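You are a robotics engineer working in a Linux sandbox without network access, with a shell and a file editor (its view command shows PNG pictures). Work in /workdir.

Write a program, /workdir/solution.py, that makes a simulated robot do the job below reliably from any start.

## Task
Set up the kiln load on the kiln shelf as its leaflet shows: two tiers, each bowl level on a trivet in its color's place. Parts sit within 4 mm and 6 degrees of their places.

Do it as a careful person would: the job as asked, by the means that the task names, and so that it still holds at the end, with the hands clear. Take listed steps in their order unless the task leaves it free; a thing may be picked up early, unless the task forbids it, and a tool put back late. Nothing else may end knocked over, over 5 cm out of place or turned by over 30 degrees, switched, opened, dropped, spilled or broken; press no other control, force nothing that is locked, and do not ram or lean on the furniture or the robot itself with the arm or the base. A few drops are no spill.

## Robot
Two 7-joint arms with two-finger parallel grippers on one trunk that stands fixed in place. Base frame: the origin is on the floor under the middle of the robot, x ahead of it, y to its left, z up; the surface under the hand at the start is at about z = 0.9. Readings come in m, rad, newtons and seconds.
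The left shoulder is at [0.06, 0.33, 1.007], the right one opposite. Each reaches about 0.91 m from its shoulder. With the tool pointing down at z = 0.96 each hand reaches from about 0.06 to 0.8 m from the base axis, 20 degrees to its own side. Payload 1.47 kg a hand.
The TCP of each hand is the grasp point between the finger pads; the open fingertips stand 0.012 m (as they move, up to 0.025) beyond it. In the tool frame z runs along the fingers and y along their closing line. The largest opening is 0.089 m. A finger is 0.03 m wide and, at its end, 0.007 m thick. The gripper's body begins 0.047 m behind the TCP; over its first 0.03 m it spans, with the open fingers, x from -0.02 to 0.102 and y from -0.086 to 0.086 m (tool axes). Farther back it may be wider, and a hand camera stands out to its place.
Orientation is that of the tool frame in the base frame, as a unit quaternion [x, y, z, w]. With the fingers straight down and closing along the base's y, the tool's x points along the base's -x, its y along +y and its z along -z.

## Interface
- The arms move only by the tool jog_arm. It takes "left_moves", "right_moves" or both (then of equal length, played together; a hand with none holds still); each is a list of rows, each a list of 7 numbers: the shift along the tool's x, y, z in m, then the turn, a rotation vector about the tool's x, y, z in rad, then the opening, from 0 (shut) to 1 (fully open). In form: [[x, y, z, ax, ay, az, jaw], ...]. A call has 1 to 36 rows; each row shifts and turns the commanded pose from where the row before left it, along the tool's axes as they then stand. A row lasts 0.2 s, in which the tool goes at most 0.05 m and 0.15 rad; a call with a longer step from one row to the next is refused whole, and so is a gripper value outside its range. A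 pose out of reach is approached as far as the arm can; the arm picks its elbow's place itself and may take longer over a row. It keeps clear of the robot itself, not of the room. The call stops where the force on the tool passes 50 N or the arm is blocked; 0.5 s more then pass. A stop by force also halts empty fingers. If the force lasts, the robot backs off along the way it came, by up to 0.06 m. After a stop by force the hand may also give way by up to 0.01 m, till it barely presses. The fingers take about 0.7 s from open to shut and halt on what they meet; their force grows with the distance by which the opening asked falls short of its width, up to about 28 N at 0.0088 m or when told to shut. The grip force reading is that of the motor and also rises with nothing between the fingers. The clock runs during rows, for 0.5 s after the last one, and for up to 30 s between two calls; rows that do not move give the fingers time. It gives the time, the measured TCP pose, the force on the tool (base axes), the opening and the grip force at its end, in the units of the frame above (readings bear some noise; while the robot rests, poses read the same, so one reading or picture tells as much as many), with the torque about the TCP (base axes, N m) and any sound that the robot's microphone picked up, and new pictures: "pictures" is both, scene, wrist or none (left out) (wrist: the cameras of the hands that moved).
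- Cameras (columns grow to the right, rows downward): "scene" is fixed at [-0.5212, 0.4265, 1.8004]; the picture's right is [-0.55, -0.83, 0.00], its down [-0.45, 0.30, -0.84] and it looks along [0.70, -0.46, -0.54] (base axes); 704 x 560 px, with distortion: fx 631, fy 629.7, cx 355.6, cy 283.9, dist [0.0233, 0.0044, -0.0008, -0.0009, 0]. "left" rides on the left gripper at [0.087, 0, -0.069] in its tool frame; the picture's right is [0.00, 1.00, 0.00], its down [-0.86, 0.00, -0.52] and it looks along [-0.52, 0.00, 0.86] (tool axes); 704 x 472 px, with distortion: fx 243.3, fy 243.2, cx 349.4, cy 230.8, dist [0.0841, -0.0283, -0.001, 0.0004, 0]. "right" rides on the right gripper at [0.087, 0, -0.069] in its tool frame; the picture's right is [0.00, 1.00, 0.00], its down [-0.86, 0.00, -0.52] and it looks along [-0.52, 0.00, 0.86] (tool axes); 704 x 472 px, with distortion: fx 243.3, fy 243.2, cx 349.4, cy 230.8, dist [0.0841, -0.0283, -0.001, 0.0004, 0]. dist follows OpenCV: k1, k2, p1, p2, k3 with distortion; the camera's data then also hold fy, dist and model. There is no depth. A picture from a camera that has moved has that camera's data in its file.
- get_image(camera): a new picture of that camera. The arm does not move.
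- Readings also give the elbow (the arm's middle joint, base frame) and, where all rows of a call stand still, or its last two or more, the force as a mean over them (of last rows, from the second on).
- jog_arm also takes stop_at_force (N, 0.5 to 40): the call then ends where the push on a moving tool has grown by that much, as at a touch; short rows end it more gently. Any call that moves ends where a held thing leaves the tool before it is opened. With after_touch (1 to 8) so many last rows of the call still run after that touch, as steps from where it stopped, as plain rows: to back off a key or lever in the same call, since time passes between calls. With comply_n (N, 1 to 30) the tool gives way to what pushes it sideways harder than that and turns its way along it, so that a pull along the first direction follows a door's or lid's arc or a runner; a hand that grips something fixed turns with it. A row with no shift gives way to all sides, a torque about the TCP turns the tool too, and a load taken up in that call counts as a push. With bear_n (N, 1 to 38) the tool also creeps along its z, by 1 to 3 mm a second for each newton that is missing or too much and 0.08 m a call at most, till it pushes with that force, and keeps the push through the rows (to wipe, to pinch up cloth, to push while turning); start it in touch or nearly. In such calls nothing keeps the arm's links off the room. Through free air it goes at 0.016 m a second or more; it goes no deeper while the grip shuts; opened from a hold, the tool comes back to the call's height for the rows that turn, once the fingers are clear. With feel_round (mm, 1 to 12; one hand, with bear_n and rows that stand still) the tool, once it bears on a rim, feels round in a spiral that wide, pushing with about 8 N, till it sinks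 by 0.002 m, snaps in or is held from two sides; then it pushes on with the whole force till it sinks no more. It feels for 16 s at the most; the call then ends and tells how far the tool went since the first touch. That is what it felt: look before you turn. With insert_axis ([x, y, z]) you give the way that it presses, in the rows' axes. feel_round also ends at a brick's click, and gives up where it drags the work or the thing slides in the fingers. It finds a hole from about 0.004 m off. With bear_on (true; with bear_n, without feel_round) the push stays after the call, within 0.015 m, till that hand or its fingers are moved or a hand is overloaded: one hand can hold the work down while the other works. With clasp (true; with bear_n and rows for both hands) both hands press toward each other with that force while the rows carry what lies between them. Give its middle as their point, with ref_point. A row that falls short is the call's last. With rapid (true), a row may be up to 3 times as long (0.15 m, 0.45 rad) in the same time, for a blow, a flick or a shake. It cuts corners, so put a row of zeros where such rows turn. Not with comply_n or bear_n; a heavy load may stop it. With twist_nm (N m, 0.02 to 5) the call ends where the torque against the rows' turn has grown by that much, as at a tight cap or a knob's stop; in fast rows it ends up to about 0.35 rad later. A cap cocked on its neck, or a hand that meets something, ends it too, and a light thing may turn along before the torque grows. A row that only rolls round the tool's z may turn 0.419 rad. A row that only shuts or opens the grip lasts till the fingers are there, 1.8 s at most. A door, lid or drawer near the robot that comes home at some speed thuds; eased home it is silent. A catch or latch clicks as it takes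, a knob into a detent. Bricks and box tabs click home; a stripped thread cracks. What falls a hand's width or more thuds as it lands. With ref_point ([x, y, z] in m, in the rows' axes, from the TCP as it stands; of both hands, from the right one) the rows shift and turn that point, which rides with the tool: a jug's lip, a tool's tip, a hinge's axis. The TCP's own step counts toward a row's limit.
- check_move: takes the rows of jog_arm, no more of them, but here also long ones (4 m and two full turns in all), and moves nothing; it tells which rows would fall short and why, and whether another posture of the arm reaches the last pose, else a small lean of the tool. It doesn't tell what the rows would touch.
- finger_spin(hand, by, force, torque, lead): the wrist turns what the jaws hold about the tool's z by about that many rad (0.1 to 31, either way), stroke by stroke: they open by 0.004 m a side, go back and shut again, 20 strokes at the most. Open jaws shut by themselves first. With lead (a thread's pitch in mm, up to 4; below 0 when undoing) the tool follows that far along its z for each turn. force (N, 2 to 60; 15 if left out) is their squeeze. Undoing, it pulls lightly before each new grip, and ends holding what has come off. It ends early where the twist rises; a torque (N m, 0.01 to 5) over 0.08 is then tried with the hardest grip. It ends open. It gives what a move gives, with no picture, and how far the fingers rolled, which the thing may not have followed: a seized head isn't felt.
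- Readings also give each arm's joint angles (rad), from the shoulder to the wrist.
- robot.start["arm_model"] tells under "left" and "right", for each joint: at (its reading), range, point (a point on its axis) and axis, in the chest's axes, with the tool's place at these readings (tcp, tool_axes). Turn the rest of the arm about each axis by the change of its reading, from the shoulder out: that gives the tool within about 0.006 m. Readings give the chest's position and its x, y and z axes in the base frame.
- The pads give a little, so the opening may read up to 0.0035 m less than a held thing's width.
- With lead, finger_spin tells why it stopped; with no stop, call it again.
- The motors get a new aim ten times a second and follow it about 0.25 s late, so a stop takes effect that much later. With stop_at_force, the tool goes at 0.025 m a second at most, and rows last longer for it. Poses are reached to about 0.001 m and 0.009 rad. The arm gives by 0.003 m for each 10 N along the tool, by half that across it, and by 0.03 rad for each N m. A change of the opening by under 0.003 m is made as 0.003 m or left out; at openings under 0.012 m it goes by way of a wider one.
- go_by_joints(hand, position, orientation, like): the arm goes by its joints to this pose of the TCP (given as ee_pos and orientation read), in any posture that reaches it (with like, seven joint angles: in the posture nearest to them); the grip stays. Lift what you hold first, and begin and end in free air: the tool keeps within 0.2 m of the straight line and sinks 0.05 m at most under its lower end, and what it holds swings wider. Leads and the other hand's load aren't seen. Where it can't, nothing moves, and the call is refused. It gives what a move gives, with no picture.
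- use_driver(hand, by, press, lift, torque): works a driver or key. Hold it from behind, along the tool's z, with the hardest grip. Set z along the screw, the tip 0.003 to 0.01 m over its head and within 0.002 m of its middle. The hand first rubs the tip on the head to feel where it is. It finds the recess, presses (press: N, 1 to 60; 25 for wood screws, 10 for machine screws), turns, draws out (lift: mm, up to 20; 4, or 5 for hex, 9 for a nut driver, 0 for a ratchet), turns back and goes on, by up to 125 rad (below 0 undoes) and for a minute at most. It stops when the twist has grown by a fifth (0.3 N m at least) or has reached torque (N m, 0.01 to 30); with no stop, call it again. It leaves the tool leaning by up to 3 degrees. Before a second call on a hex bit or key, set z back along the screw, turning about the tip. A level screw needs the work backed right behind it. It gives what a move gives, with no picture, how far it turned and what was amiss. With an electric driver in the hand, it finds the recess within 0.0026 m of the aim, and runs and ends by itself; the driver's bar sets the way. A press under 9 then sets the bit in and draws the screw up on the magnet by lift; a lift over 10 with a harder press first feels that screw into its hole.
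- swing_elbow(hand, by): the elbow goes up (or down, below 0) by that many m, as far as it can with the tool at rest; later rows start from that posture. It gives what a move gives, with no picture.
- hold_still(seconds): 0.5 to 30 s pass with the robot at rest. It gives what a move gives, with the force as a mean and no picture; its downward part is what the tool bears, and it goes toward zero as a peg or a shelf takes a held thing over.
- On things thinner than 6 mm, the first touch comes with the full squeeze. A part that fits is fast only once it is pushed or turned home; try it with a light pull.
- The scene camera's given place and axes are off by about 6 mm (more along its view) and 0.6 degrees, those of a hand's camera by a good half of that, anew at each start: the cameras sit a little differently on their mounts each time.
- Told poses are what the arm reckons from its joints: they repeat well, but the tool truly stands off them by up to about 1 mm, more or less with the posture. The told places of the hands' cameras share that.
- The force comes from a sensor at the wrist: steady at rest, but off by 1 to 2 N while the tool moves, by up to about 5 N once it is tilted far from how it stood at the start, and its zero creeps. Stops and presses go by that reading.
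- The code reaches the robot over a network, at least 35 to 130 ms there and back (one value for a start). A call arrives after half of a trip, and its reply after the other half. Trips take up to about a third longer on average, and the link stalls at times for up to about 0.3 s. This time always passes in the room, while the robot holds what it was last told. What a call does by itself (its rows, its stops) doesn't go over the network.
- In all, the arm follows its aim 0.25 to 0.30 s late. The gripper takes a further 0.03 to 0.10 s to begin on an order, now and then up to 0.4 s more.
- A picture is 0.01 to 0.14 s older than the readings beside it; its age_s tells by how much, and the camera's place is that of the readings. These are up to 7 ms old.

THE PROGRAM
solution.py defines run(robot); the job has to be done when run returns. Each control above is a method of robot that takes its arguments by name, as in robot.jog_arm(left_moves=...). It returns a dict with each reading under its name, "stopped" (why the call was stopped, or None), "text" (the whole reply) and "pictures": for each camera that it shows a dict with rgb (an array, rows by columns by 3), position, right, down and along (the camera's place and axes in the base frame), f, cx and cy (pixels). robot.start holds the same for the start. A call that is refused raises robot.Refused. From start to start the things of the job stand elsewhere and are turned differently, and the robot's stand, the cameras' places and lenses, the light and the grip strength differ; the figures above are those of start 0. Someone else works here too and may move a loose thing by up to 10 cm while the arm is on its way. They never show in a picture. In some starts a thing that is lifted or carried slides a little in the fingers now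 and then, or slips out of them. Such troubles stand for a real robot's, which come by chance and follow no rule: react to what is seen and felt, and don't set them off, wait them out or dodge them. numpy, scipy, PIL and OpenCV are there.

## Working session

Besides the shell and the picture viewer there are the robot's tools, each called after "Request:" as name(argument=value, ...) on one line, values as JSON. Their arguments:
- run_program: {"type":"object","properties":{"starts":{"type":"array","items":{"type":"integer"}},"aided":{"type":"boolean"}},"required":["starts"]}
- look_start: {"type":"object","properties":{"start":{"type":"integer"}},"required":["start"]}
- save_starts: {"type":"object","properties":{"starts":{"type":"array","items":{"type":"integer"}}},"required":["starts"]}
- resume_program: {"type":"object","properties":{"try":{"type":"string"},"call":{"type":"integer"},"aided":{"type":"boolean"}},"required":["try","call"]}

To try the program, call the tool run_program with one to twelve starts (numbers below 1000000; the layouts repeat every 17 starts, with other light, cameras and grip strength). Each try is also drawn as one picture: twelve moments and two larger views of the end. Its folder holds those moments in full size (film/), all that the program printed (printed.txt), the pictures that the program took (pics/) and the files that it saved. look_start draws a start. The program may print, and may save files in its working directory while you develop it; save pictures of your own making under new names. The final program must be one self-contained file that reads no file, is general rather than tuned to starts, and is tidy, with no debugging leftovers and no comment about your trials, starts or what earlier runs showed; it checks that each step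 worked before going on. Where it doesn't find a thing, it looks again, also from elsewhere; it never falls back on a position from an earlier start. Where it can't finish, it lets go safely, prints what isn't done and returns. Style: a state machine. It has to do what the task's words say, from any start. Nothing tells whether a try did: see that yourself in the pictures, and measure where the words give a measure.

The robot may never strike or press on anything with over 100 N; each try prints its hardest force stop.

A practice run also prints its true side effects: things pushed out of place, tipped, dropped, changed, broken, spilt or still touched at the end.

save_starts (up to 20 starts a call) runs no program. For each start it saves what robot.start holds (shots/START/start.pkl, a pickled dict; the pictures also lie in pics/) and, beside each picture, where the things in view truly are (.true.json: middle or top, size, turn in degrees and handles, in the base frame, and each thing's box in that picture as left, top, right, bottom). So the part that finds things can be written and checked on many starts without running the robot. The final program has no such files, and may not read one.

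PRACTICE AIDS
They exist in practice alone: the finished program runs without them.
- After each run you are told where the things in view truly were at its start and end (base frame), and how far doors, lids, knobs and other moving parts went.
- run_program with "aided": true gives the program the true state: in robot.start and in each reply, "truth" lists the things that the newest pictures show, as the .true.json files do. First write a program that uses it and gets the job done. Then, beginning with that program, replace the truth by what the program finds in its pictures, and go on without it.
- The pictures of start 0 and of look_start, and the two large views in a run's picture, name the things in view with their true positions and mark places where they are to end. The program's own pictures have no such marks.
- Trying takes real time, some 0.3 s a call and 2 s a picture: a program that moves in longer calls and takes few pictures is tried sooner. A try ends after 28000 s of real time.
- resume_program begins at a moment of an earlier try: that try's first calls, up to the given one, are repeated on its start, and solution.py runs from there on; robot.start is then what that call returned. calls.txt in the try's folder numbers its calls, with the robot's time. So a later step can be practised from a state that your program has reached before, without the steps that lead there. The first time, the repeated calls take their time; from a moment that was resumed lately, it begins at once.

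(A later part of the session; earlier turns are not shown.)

View /workdir/v0.png

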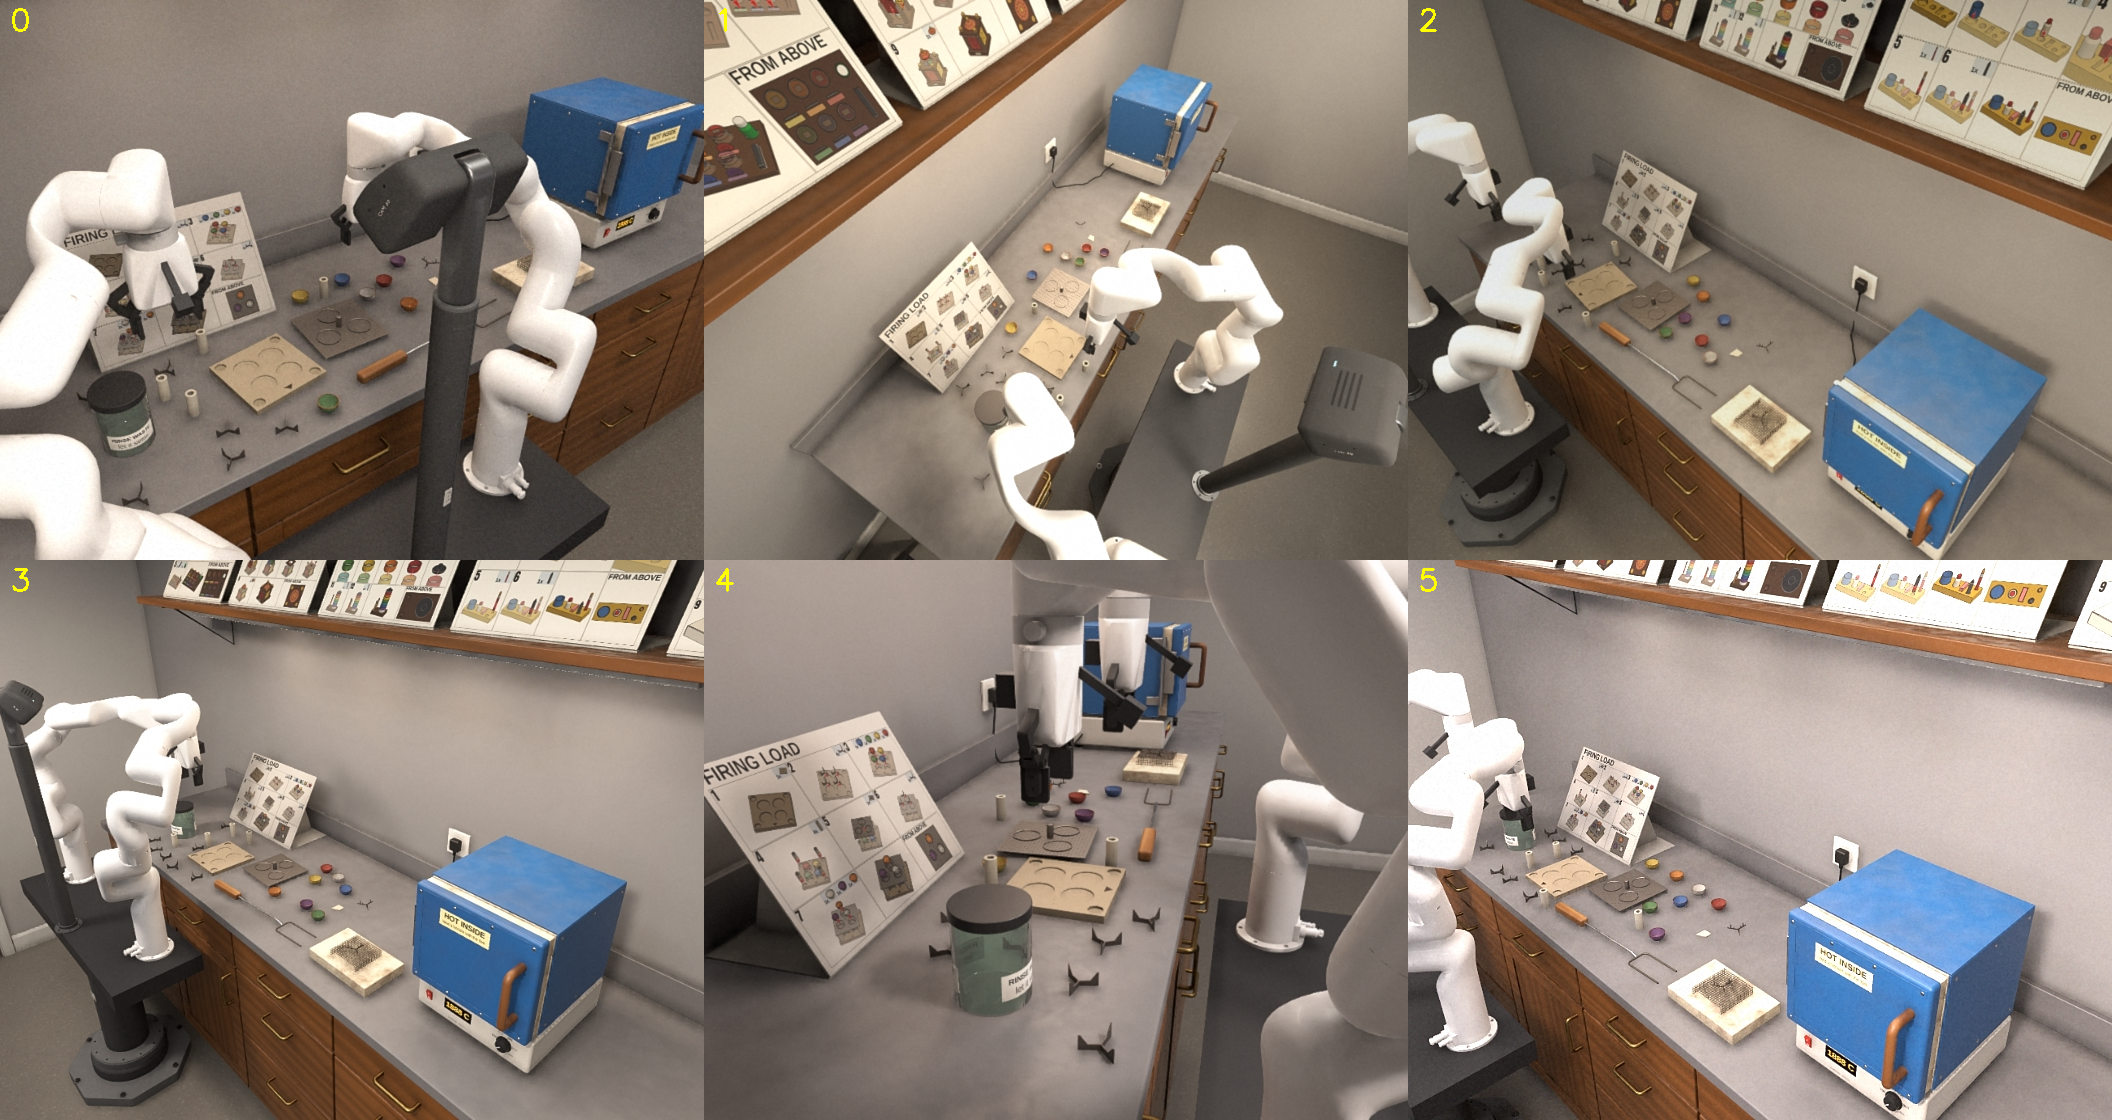

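View /workdir/v1.png

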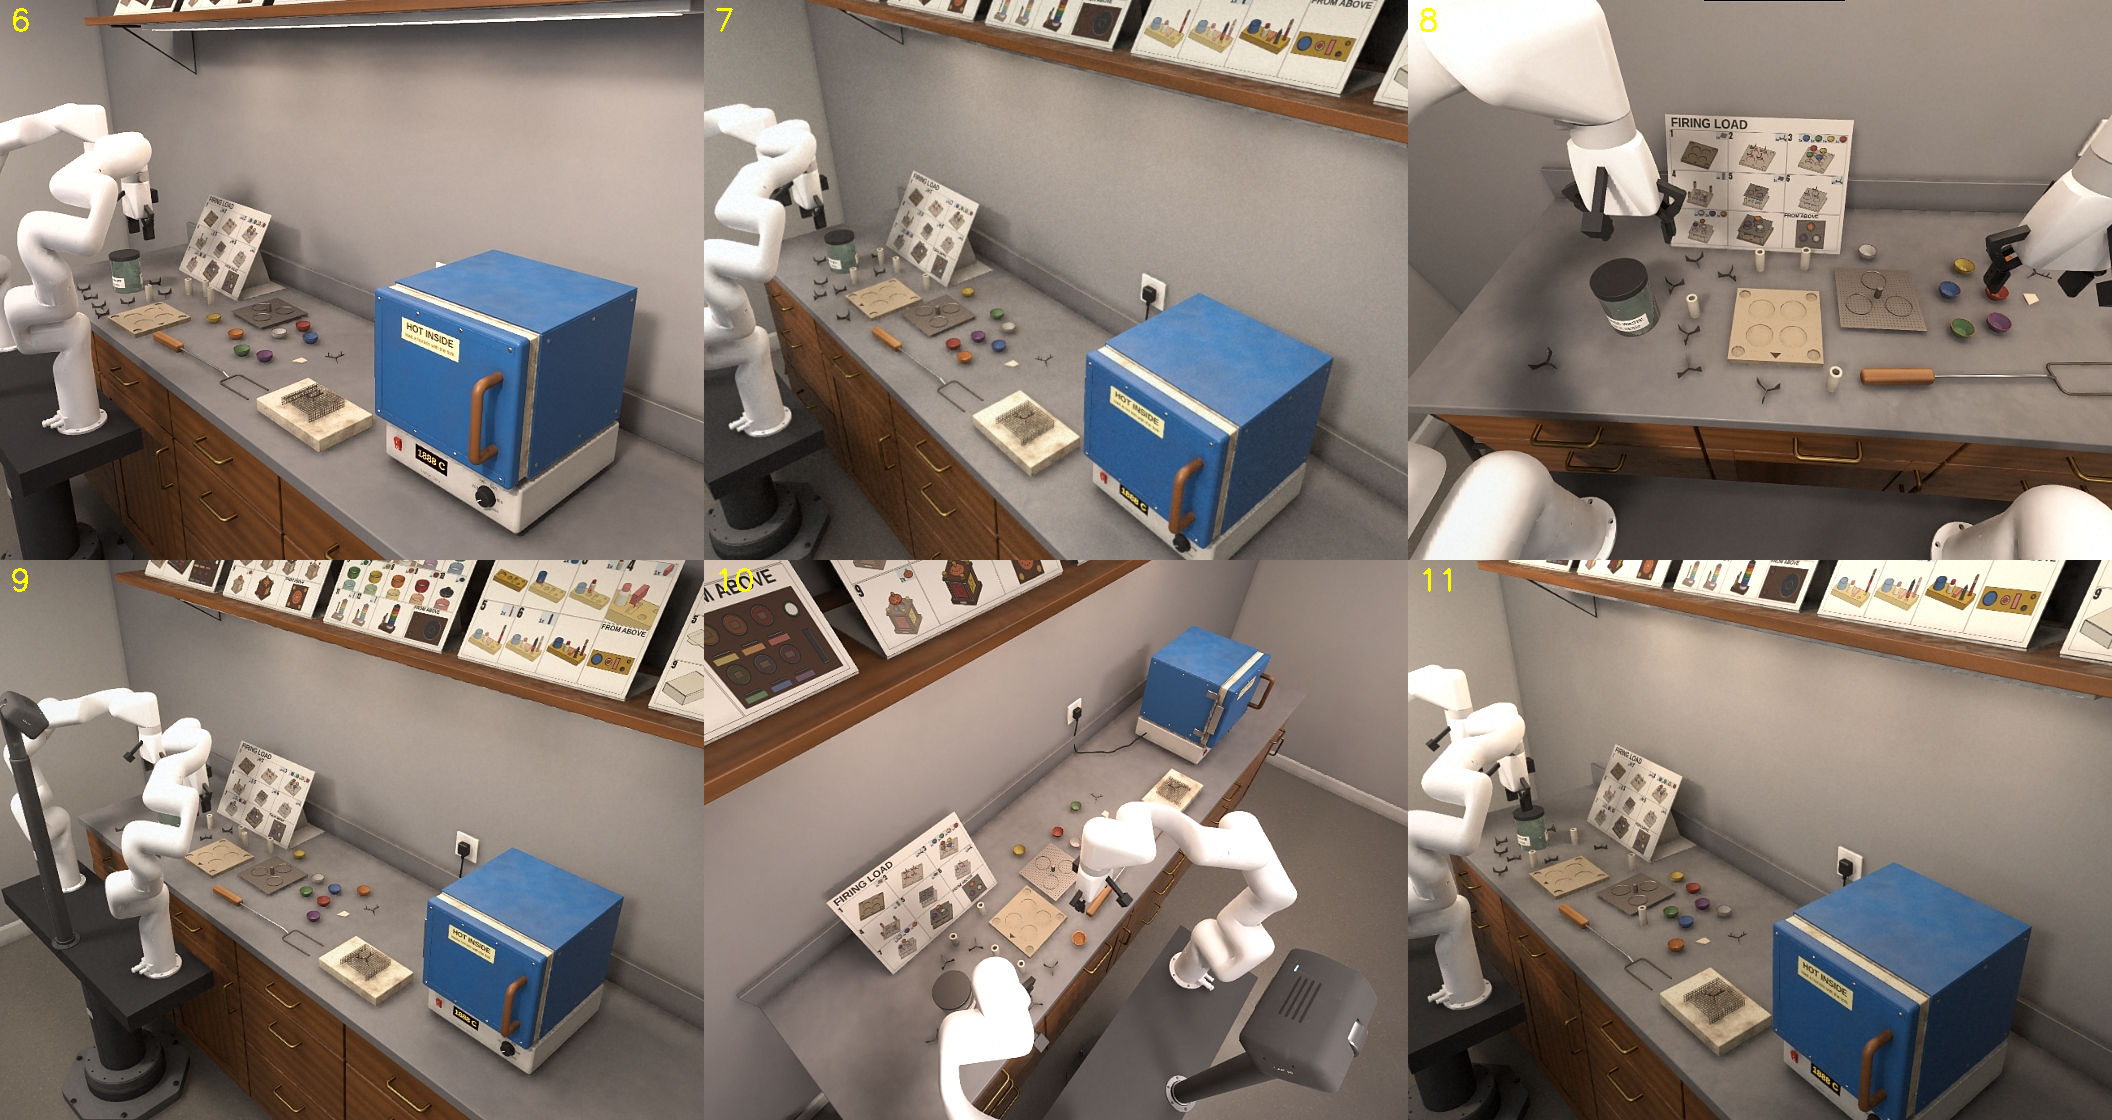

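View /workdir/v2.png

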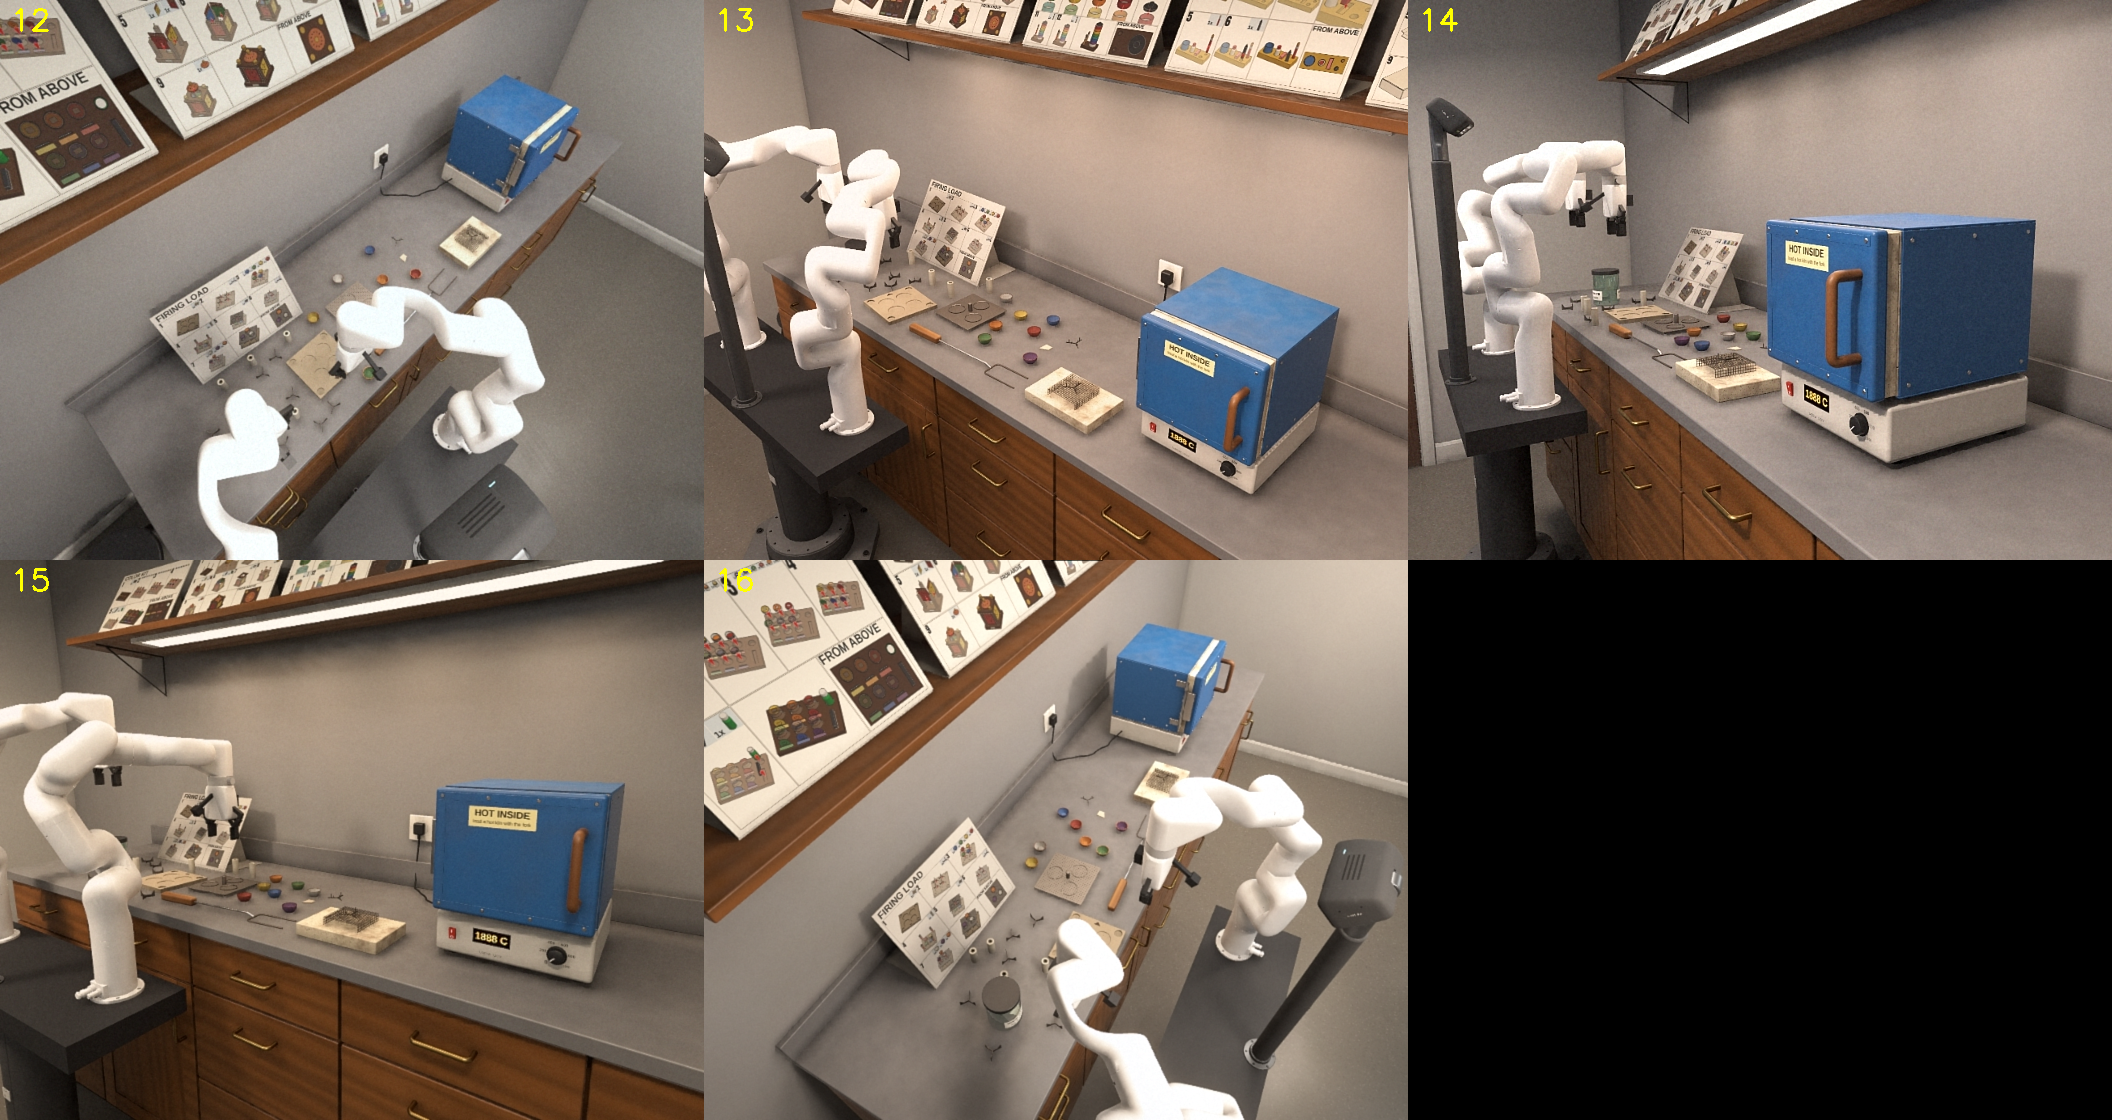

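```bash
cd /workdir; cat > lay.py <<'E'
import pickle,json,cv2,numpy as np
for s in range(8,17):
    d=pickle.load(open(f'shots/{s}/start.pkl','rb'))
    th={}
    for c in ['scene','left','right']:
        for t in json.load(open(f'shots/{s}/pics/000_{c}.true.json'))['things']:
            th[(t['name'],tuple(t['centre']))]=t
    print('==',s,d['left_ee_pos'],d['right_ee_pos'])
    print('; '.join(f"{t['name'].replace(' enamel bowl','').replace('wing ','').replace('kiln ','')} {t['centre'][0]},{t['centre'][1]}"+(f" yaw{t['yaw']}" if t['size'][0]>.1 else '') for k,t in sorted(th.items())))
E
python3 lay.py
```

```text
== 8 [0.4036, 0.2264, 1.15] [0.3271, -0.3299, 1.1497]
blue 0.523,-0.368; green 0.421,-0.363; post 0.287,-0.098; post 0.436,0.178; post 0.581,0.05; post 0.593,-0.055; shelf 0.415,0.005 yaw-90.0; orange 0.622,-0.52; red 0.524,-0.467; steel deck 0.5,-0.21 yaw-90.0; trivet 0.266,0.02; trivet 0.311,0.434; trivet 0.377,0.182; trivet 0.514,0.236; trivet 0.559,0.119; yellow 0.601,-0.423
== 9 [0.3737, 0.1164, 1.1756] [0.3366, -0.2006, 1.1792]
blue 0.583,-0.581; green 0.505,-0.527; post 0.539,0.071; post 0.553,-0.13; post 0.572,-0.086; post 0.595,-0.228; shelf 0.427,-0.14 yaw-90.0; orange 0.645,-0.654; red 0.51,-0.607; steel deck 0.496,-0.361 yaw-90.0; trivet 0.273,0.183; trivet 0.277,0.036; trivet 0.481,0.021; trivet 0.535,0.193; trivet 0.565,0.0; yellow 0.641,-0.331
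== 10 [0.3216, 0.2251, 1.1854] [0.3684, -0.1323, 1.1846]
blue 0.613,-0.49; green 0.727,-0.541; post 0.449,0.068; post 0.541,0.083; post 0.663,0.138; post 0.677,0.012; shelf 0.543,-0.062 yaw180.0; orange 0.376,-0.116; red 0.698,-0.396; steel deck 0.604,-0.258 yaw-90.0; trivet 0.39,0.009; trivet 0.458,0.125; trivet 0.528,0.14; trivet 0.609,0.112; trivet 0.645,0.197; yellow 0.75,-0.243
== 11 [0.3126, 0.0701, 1.2398] [0.351, -0.1737, 1.1874]
blue 0.578,-0.648; green 0.574,-0.58; post 0.406,-0.049; post 0.494,-0.563; post 0.579,0.013; post 0.633,-0.275; shelf 0.454,-0.194 yaw-89.0; orange 0.495,-0.722; red 0.698,-0.514; steel deck 0.559,-0.417 yaw-84.0; trivet 0.31,-0.02; trivet 0.37,0.04; trivet 0.385,0.191; trivet 0.564,0.161; trivet 0.633,-0.081; yellow 0.7,-0.425
== 12 [0.3667, 0.1393, 1.1837] [0.3612, -0.1508, 1.1789]
blue 0.738,-0.615; green 0.372,-0.231; post 0.442,0.033; post 0.669,-0.121; post 0.686,0.024; post 0.687,0.142; shelf 0.515,-0.145 yaw-90.0; orange 0.601,-0.545; red 0.526,-0.658; steel deck 0.585,-0.387 yaw-91.0; trivet 0.361,0.0; trivet 0.403,0.113; trivet 0.508,-0.005; trivet 0.581,0.261; trivet 0.658,-0.05; yellow 0.668,-0.241
== 13 [0.3662, 0.1391, 1.1895] [0.3623, -0.1488, 1.1838]
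blue 0.69,-0.557; green 0.463,-0.479; post 0.582,-0.171; post 0.595,-0.05; post 0.645,0.139; post 0.692,-0.247; shelf 0.419,-0.1 yaw173.0; orange 0.539,-0.446; red 0.599,-0.56; steel deck 0.55,-0.31 yaw-90.0; trivet 0.322,0.129; trivet 0.419,0.089; trivet 0.485,0.038; trivet 0.565,0.016; trivet 0.587,0.22; yellow 0.639,-0.458
== 14 [0.3308, 0.2094, 1.2011] [0.3833, -0.0813, 1.1871]
blue 0.443,-0.599; green 0.613,-0.576; post 0.282,-0.143; post 0.306,0.033; post 0.311,0.095; post 0.52,0.081; shelf 0.442,-0.082 yaw-91.0; orange 0.489,-0.442; red 0.644,-0.321; steel deck 0.492,-0.298 yaw-86.0; trivet 0.276,0.158; trivet 0.282,-0.07; trivet 0.393,0.081; trivet 0.441,0.294; trivet 0.58,0.159; yellow 0.632,-0.458
== 15 [0.3658, 0.1395, 1.2395] [0.4344, -0.33, 1.0962]
blue 0.502,-0.47; green 0.61,-0.476; post 0.458,0.165; post 0.558,-0.017; post 0.632,-0.252; post 0.64,-0.158; shelf 0.431,-0.055 yaw87.0; orange 0.633,-0.359; red 0.425,-0.418; steel deck 0.494,-0.257 yaw-87.0; trivet 0.271,0.012; trivet 0.292,-0.142; trivet 0.333,0.105; trivet 0.499,0.083; trivet 0.549,0.178; yellow 0.539,-0.392
== 16 [0.3727, 0.2728, 1.1492] [0.3154, -0.0554, 1.2298]
blue 0.796,-0.473; green 0.581,-0.366; post 0.536,0.129; post 0.619,0.22; post 0.713,0.148; post 0.74,0.199; shelf 0.463,-0.004 yaw3.0; orange 0.655,-0.377; red 0.723,-0.438; steel deck 0.637,-0.205 yaw-87.0; trivet 0.438,0.263; trivet 0.461,0.138; trivet 0.647,-0.001; trivet 0.655,0.156; trivet 0.686,0.081; yellow 0.775,-0.201
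```

Request:
look_start(start=8)

```text
t: 0.0
left_ee_pos: [0.4036, 0.2264, 1.15]
left_orientation: [-0.001, 1.0, -0.001, -0.001]
left_wrist_force: [0.0, 0.0, 0.0]
left_ft_torque: [0.0, 0.0, 0.0]
left_opening: 0.0889
left_grip_force: 0.1
left_joint angles: [1.541, -0.649, -0.794, 1.845, -0.454, 1.763, -2.374]
left_elbow: [0.0931, 0.4788, 1.263]
right_ee_pos: [0.3271, -0.3299, 1.1497]
right_orientation: [0.0, 1.0, 0.0, 0.0]
right_wrist_force: [0.0, 0.0, 0.0]
right_ft_torque: [0.0, 0.0, 0.0]
right_opening: 0.0889
right_grip_force: 0.1
right_joint angles: [1.187, -0.927, -0.562, 2.044, -0.468, 1.906, -2.482]
right_elbow: [0.0081, -0.5332, 1.2182]
chest position: [-0.0001, -0.0003, 1.0069]
chest axes: [[1.0, 0.0, 0.0], [0.0, 1.0, 0.0], [0.0, 0.0, 1.0]]
head pan, tilt: [0.049, 0.833]
pictures: runs/002_start8/pics/000_scene.png, runs/002_start8/pics/000_right.png, runs/002_start8/pics/000_left.png
```

View /workdir/runs/002_start8/pics/000_scene.png

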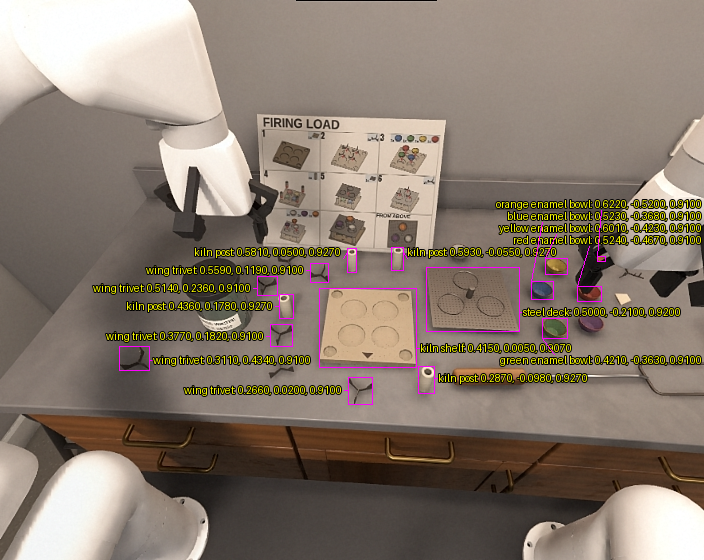

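```bash
cd /workdir; python3 -c "
import pickle,cv2,numpy as np
ims=[]
for s in [1,4,6,8,10,15]:
    d=pickle.load(open(f'shots/{s}/start.pkl','rb'))
    for c in ['left','right']:
        im=d['pictures'][c]['rgb'][...,::-1].copy()
        cv2.putText(im,str(s)+c,(10,30),0,1,(0,255,255),2)
        ims.append(im)
cv2.imwrite('v.png',np.vstack([np.hstack(ims[i:i+3]) for i in range(0,12,3)]))
"
```

```text
(no output)
```

View /workdir/v.png

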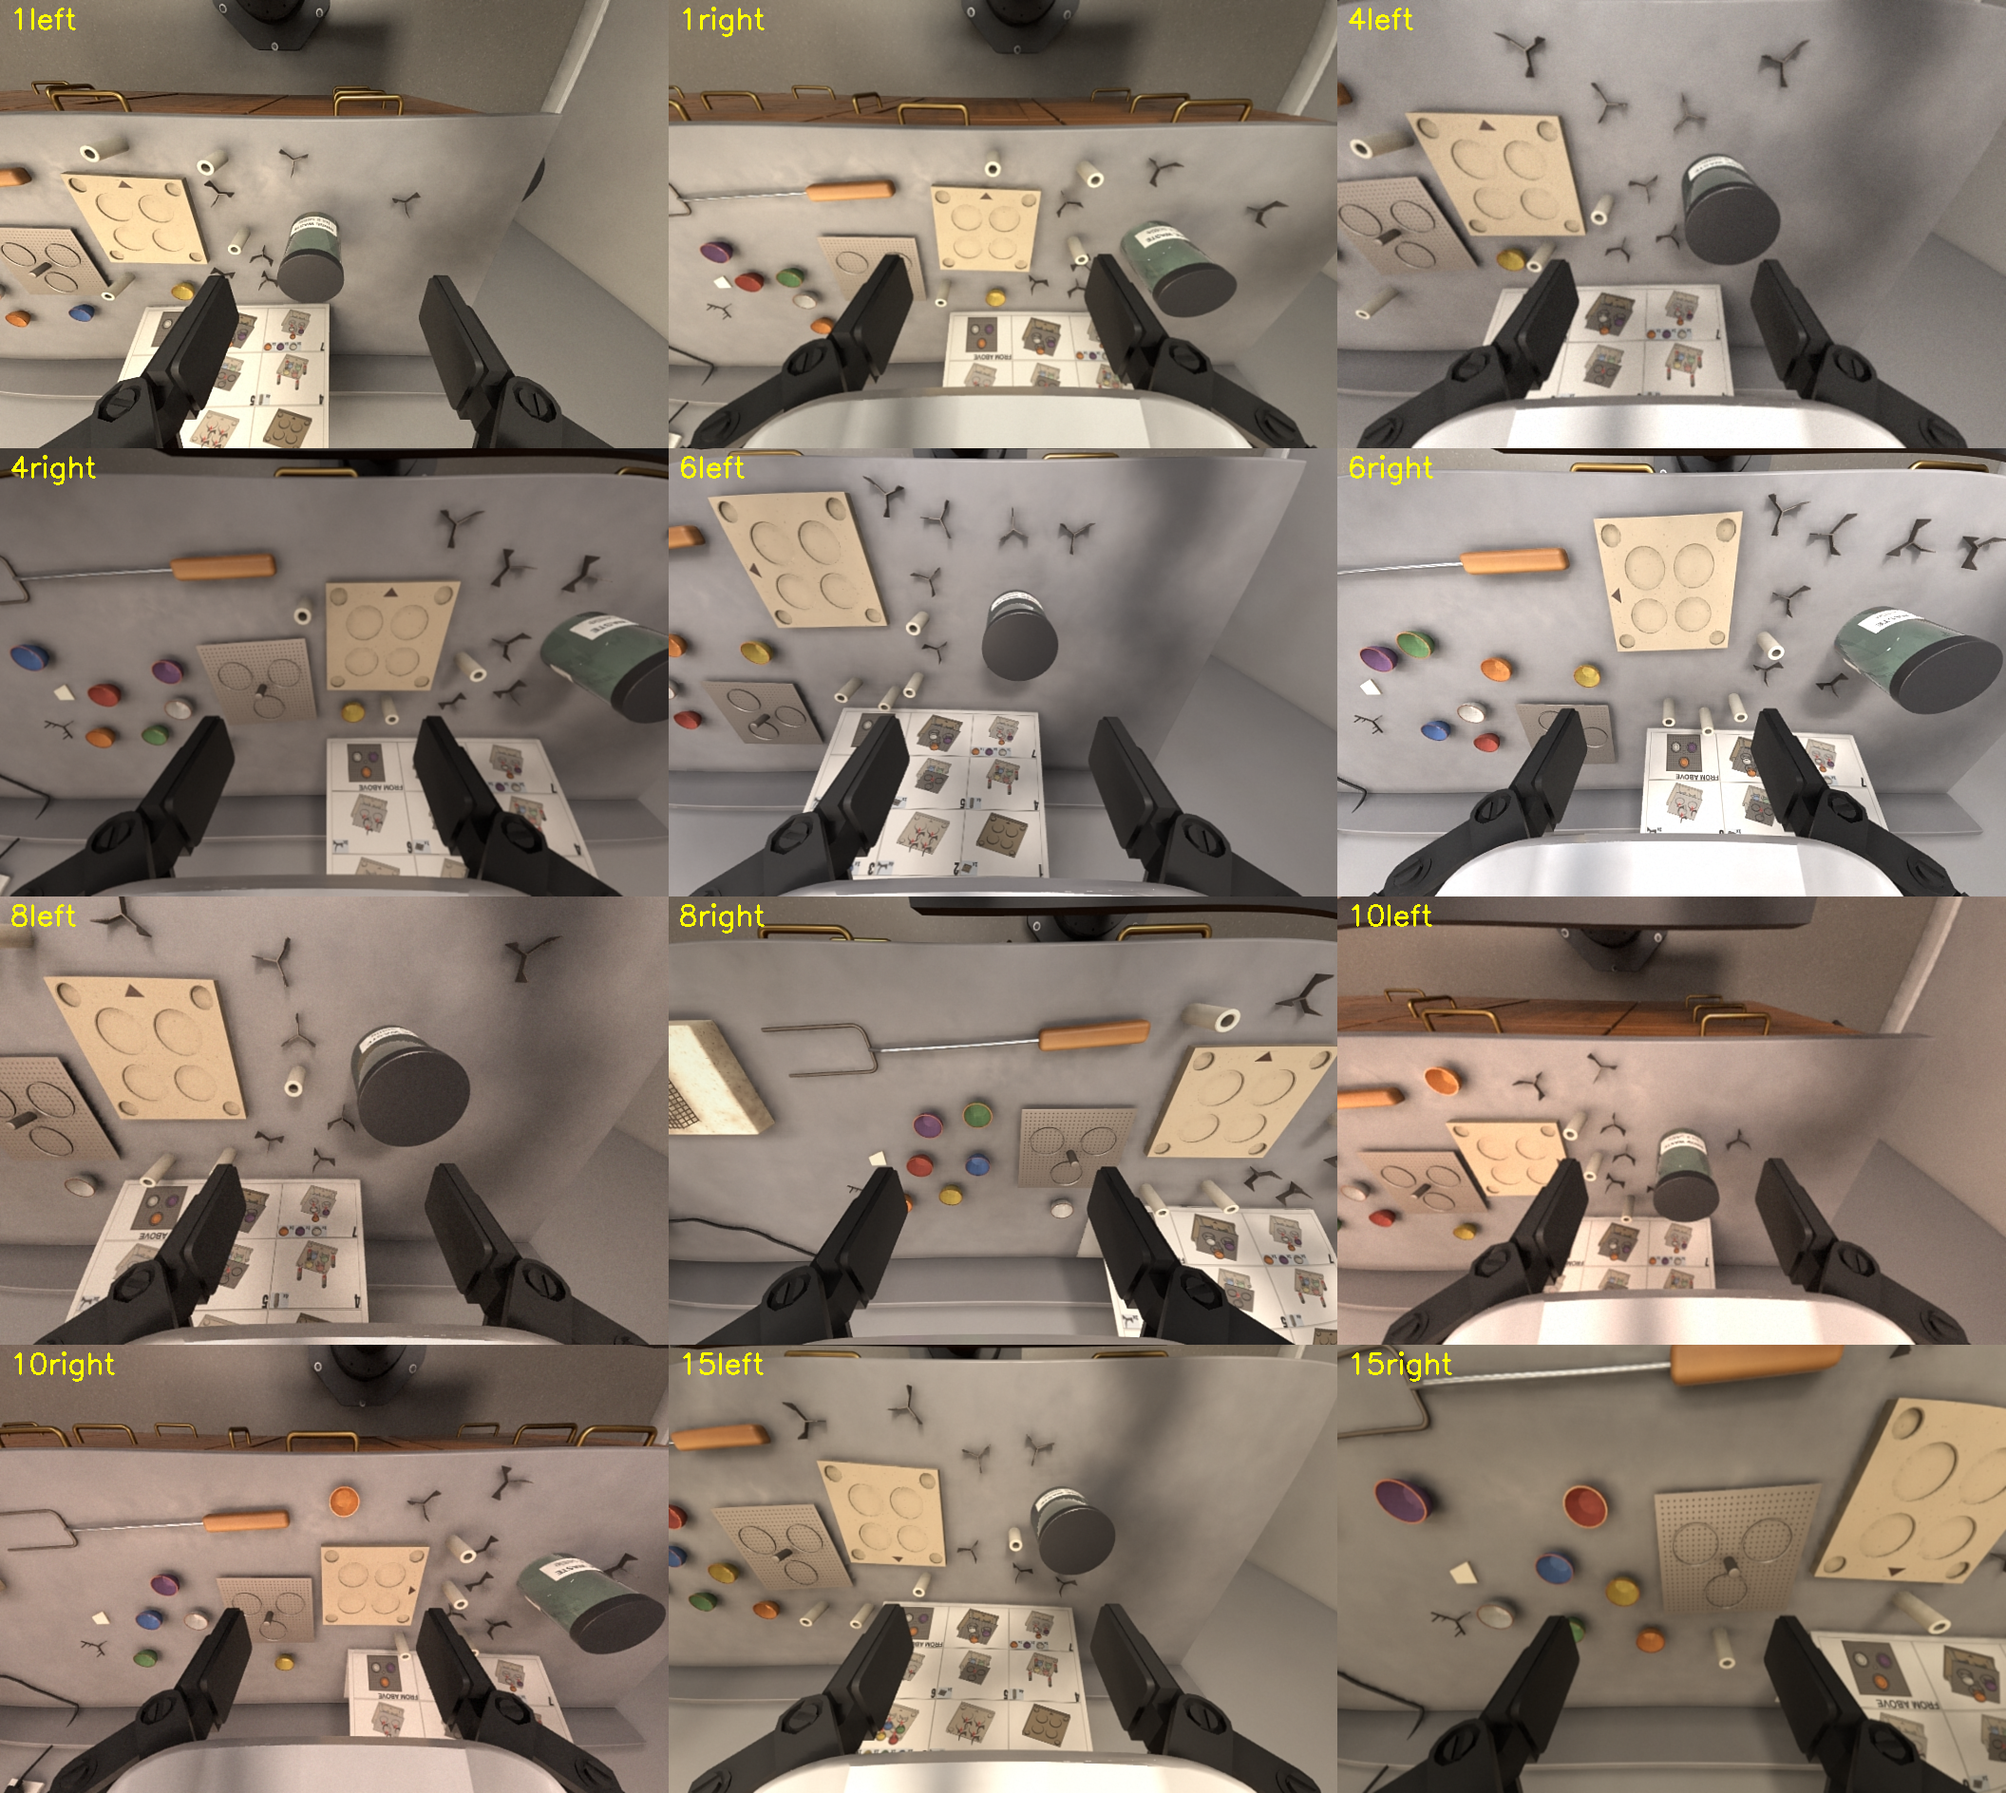

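```bash
cd /workdir; cat > base.py <<'E'
import numpy as np, cv2, pickle, json, time
from scipy.spatial.transform import Rotation as Rot
def down(yaw=0.,pitch=0.):
    return Rot.from_euler('z',yaw).as_matrix()@Rot.from_euler('y',-pitch).as_matrix()@np.diag([-1.,1,-1])
class Arm:
    def __init__(s,robot,side):
        s.r=robot;s.side=side;s.last=robot.start
        s.p=np.array(robot.start[side+'_ee_pos']);s.R=Rot.from_quat(robot.start[side+'_orientation']).as_matrix();s.jaw=1.
    def move(s,p=None,R=None,jaw=None,step=0.04,pictures='none',**kw):
        p=s.p if p is None else np.array(p,float);R=s.R if R is None else R
        jaw=s.jaw if jaw is None else jaw
        rv=Rot.from_matrix(s.R.T@R).as_rotvec()
        n=max(1,int(np.ceil(max(np.linalg.norm(p-s.p)/step,np.linalg.norm(rv)/0.13))))
        rows=[];Rc=s.R
        for i in range(n):
            rows.append([*(Rc.T@(p-s.p)/n),*(rv/n),jaw]);Rc=Rc@Rot.from_rotvec(rv/n).as_matrix()
        rows=[[float(v) for v in r] for r in rows]
        for i in range(0,n,36):
            o=s.r.jog_arm(**{s.side+'_moves':rows[i:i+36]},pictures=pictures if i+36>=n else 'none',**kw)
            if o['stopped']:break
        s.last=o;s.jaw=jaw
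        s.p=np.array(o[s.side+'_ee_pos']);s.R=Rot.from_quat(o[s.side+'_orientation']).as_matrix()
        print(s.side,'to',np.round(p,4),'err mm',np.round((s.p-p)*1000,1),'rot',np.round(Rot.from_matrix(s.R@R.T).as_rotvec(),3),'t',o['t'],o['stopped'],o[s.side+'_opening'],o[s.side+'_wrist_force'])
        return o
    def cam_at(s,c,R,**kw):
        return s.move(np.array(c)-R@np.array([.087,0,-.069]),R,**kw)
E
cat > ex.py <<'E'
def run(robot):
    print(robot.start.get('truth'))
    L=Arm(robot,'left');R=Arm(robot,'right')
    R.move([.35,-.45,1.2])
    for y in (.17,.05,-.07):
        o=L.cam_at([.52,y,1.17],down(0,.35),pictures='wrist')
    print(o['text'])
    for y in (.17,.05,-.07):
        o=L.cam_at([.56,y,1.20],down(0,.45),pictures='wrist')
    for y in (-.07,.05,.17):
        o=L.cam_at([.52,y,1.09],down(0,.25),pictures='wrist')
    L.move([.35,.1,1.15],down(0))
    for z in (1.0,.96):
        o=L.move([.266,.02,z],down(0),pictures='wrist')
    L.move([.30,.02,1.05],down(0))
    o=L.move([.43,.005,1.0],down(0),pictures='wrist')
    print(o.get('truth'))
    L.move([.35,.25,1.2])
    R.move([.5,-.21,1.1])
    R.move([.52,-.21,1.0],pictures='wrist')
    R.move([.421,-.363,1.0],pictures='wrist')
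    R.move([.421,-.363,.96],pictures='wrist')
    R.move([.35,-.45,1.2])
E
cat base.py ex.py > solution.py
```

```text
(no output)
```

Request:
run_program(starts=[8], aided=true)

```text
start 8: the program ran to its end; ended at 34 s after 21 calls; force stops 0; side effects: none; picture: runs/003_start8/film.png
truly, at the start (base frame, m): kiln shelf middle [0.415, 0.005, 0.907], turned -90.0 degrees; kiln post middle [0.436, 0.178, 0.927], turned -172.0 degrees; kiln post middle [0.287, -0.098, 0.927], turned -122.0 degrees; kiln post middle [0.581, 0.05, 0.927], turned -62.0 degrees; kiln post middle [0.593, -0.055, 0.927], turned -122.0 degrees; steel deck middle [0.5, -0.21, 0.92], turned -90.0 degrees; wing trivet middle [0.266, 0.02, 0.91], turned 77.0 degrees; red enamel bowl middle [0.524, -0.467, 0.91], turned 160.0 degrees; wing trivet middle [0.377, 0.182, 0.91], turned 89.0 degrees; yellow enamel bowl middle [0.601, -0.423, 0.91], turned -40.0 degrees; wing trivet middle [0.559, 0.119, 0.91], turned -104.0 degrees; green enamel bowl middle [0.421, -0.363, 0.91], turned -81.0 degrees; wing trivet middle [0.514, 0.236, 0.91], turned -156.0 degrees; blue enamel bowl middle [0.523, -0.368, 0.91], turned -32.0 degrees; wing trivet middle [0.311, 0.434, 0.91], turned -84.0 degrees; orange enamel bowl middle [0.622, -0.52, 0.91], turned 107.0 degrees
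truly, at the end (base frame, m): kiln shelf middle [0.415, 0.005, 0.907], turned -90.0 degrees; kiln post middle [0.436, 0.178, 0.927], turned -172.0 degrees; kiln post middle [0.287, -0.098, 0.927], turned -122.0 degrees; kiln post middle [0.581, 0.05, 0.927], turned -62.0 degrees; kiln post middle [0.593, -0.055, 0.927], turned -122.0 degrees; steel deck middle [0.5, -0.21, 0.92], turned -90.0 degrees; wing trivet middle [0.266, 0.02, 0.91], turned 77.0 degrees; red enamel bowl middle [0.524, -0.467, 0.91], turned 160.0 degrees; wing trivet middle [0.377, 0.182, 0.91], turned 89.0 degrees; yellow enamel bowl middle [0.601, -0.423, 0.91], turned -40.0 degrees; wing trivet middle [0.559, 0.119, 0.91], turned -104.0 degrees; green enamel bowl middle [0.356, -0.333, 0.91], turned -82.0 degrees; wing trivet middle [0.514, 0.236, 0.91], turned -156.0 degrees; blue enamel bowl middle [0.523, -0.368, 0.91], turned -32.0 degrees; wing trivet middle [0.311, 0.434, 0.91], turned -84.0 degrees; orange enamel bowl middle [0.622, -0.52, 0.91], turned 107.0 degrees
81, 0.05, 0.927], 'size': [0.022, 0.022, 0.055], 'yaw': -62.0, 'tilt': 0, 'foot_top_z': [0.9, 0.955]}, {'name': 'kiln post', 'centre': [0.593, -0.055, 0.927], 'size': [0.022, 0.022, 0.055], 'yaw': -122.0, 'tilt': 0, 'foot_top_z': [0.9, 0.955]}, {'name': 'steel deck', 'centre': [0.5, -0.21, 0.92], 'size': [0.172, 0.172, 0.04], 'yaw': -90.0, 'tilt': 0, 'foot_top_z': [0.9, 0.94]}, {'name': 'wing trivet', 'centre': [0.266, 0.02, 0.91], 'size': [0.044, 0.038, 0.02], 'yaw': 77.0, 'tilt': 0, 'foot_top_z': [0.9, 0.92]}, {'name': 'red enamel bowl', 'centre': [0.524, -0.467, 0.91], 'size': [0.044, 0.044, 0.02], 'yaw': 160.0, 'tilt': 0, 'foot_top_z': [0.9, 0.92]}, {'name': 'wing trivet', 'centre': [0.377, 0.182, 0.91], 'size': [0.044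, 0.038, 0.02], 'yaw': 89.0, 'tilt': 0, 'foot_top_z': [0.9, 0.92]}, {'name': 'yellow enamel bowl', 'centre': [0.601, -0.423, 0.91], 'size': [0.044, 0.044, 0.02], 'yaw': -40.0, 'tilt': 0, 'foot_top_z': [0.9, 0.92]}, {'name': 'wing trivet', 'centre': [0.559, 0.119, 0.91], 'size': [0.044, 0.038, 0.02], 'yaw': -104.0, 'tilt': 0, 'foot_top_z': [0.9, 0.92]}, {'name': 'green enamel bowl', 'centre': [0.421, -0.363, 0.91], 'size': [0.044, 0.044, 0.02], 'yaw': -81.0, 'tilt': 0, 'foot_top_z': [0.9, 0.92]}, {'name': 'wing trivet', 'centre': [0.514, 0.236, 0.91], 'size': [0.044, 0.038, 0.02], 'yaw': -156.0, 'tilt': 0, 'foot_top_z': [0.9, 0.92]}, {'name': 'blue enamel bowl', 'centre': [0.523, -0.368, 0.91], 'size': [0.044, 0.044, 0.02], 'yaw': -32.0, 'tilt': 0, 'foot_top_z': [0.9, 0.92]}, {'name': 'wing trivet', 'centre': [0.311, 0.434, 0.91], 'size': [0.044, 0.038, 0.02], 'yaw': -84.0, 'tilt': 0, 'foot_top_z': [0.9, 0.92]}, {'name': 'orange enamel bowl', 'centre': [0.622, -0.52, 0.91], 'size': [0.044, 0.044, 0.02], 'yaw': 107.0, 'tilt': 0, 'foot_top_z': [0.9, 0.92]}]
left to [0.35 0.25 1.2 ] err mm [-2.6  0.6  0.5] rot [-0.004 -0.006  0.002] t 25.5 None 0.0889 [0.2, 0.1, 0.2]
right to [ 0.5  -0.21  1.1 ] err mm [ 0.3 -1.1 -1.1] rot [-0.004  0.004 -0.004] t 27.7 None 0.0889 [0.3, -0.5, -0.1]
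right to [ 0.52 -0.21  1.  ] err mm [0.  0.7 0.2] rot [ 0.002 -0.002  0.002] t 28.9 None 0.0889 [-0.1, -0.3, -0.1]
right to [ 0.421 -0.363  1.   ] err mm [ 0.2 -0.3  0.3] rot [ 0.002 -0.004 -0.   ] t 30.6 None 0.0889 [0.3, -0.1, 0.0]
right to [ 0.421 -0.363  0.96 ] err mm [ 0.3  0.5 -0.4] rot [-0.002  0.004  0.   ] t 31.6 None 0.0889 [0.1, -0.1, 0.1]
right to [ 0.35 -0.45  1.2 ] err mm [-1.4 -0.1  0. ] rot [ 0.002 -0.004  0.002] t 33.6 None 0.0889 [0.1, -0.1, 0.1]
```

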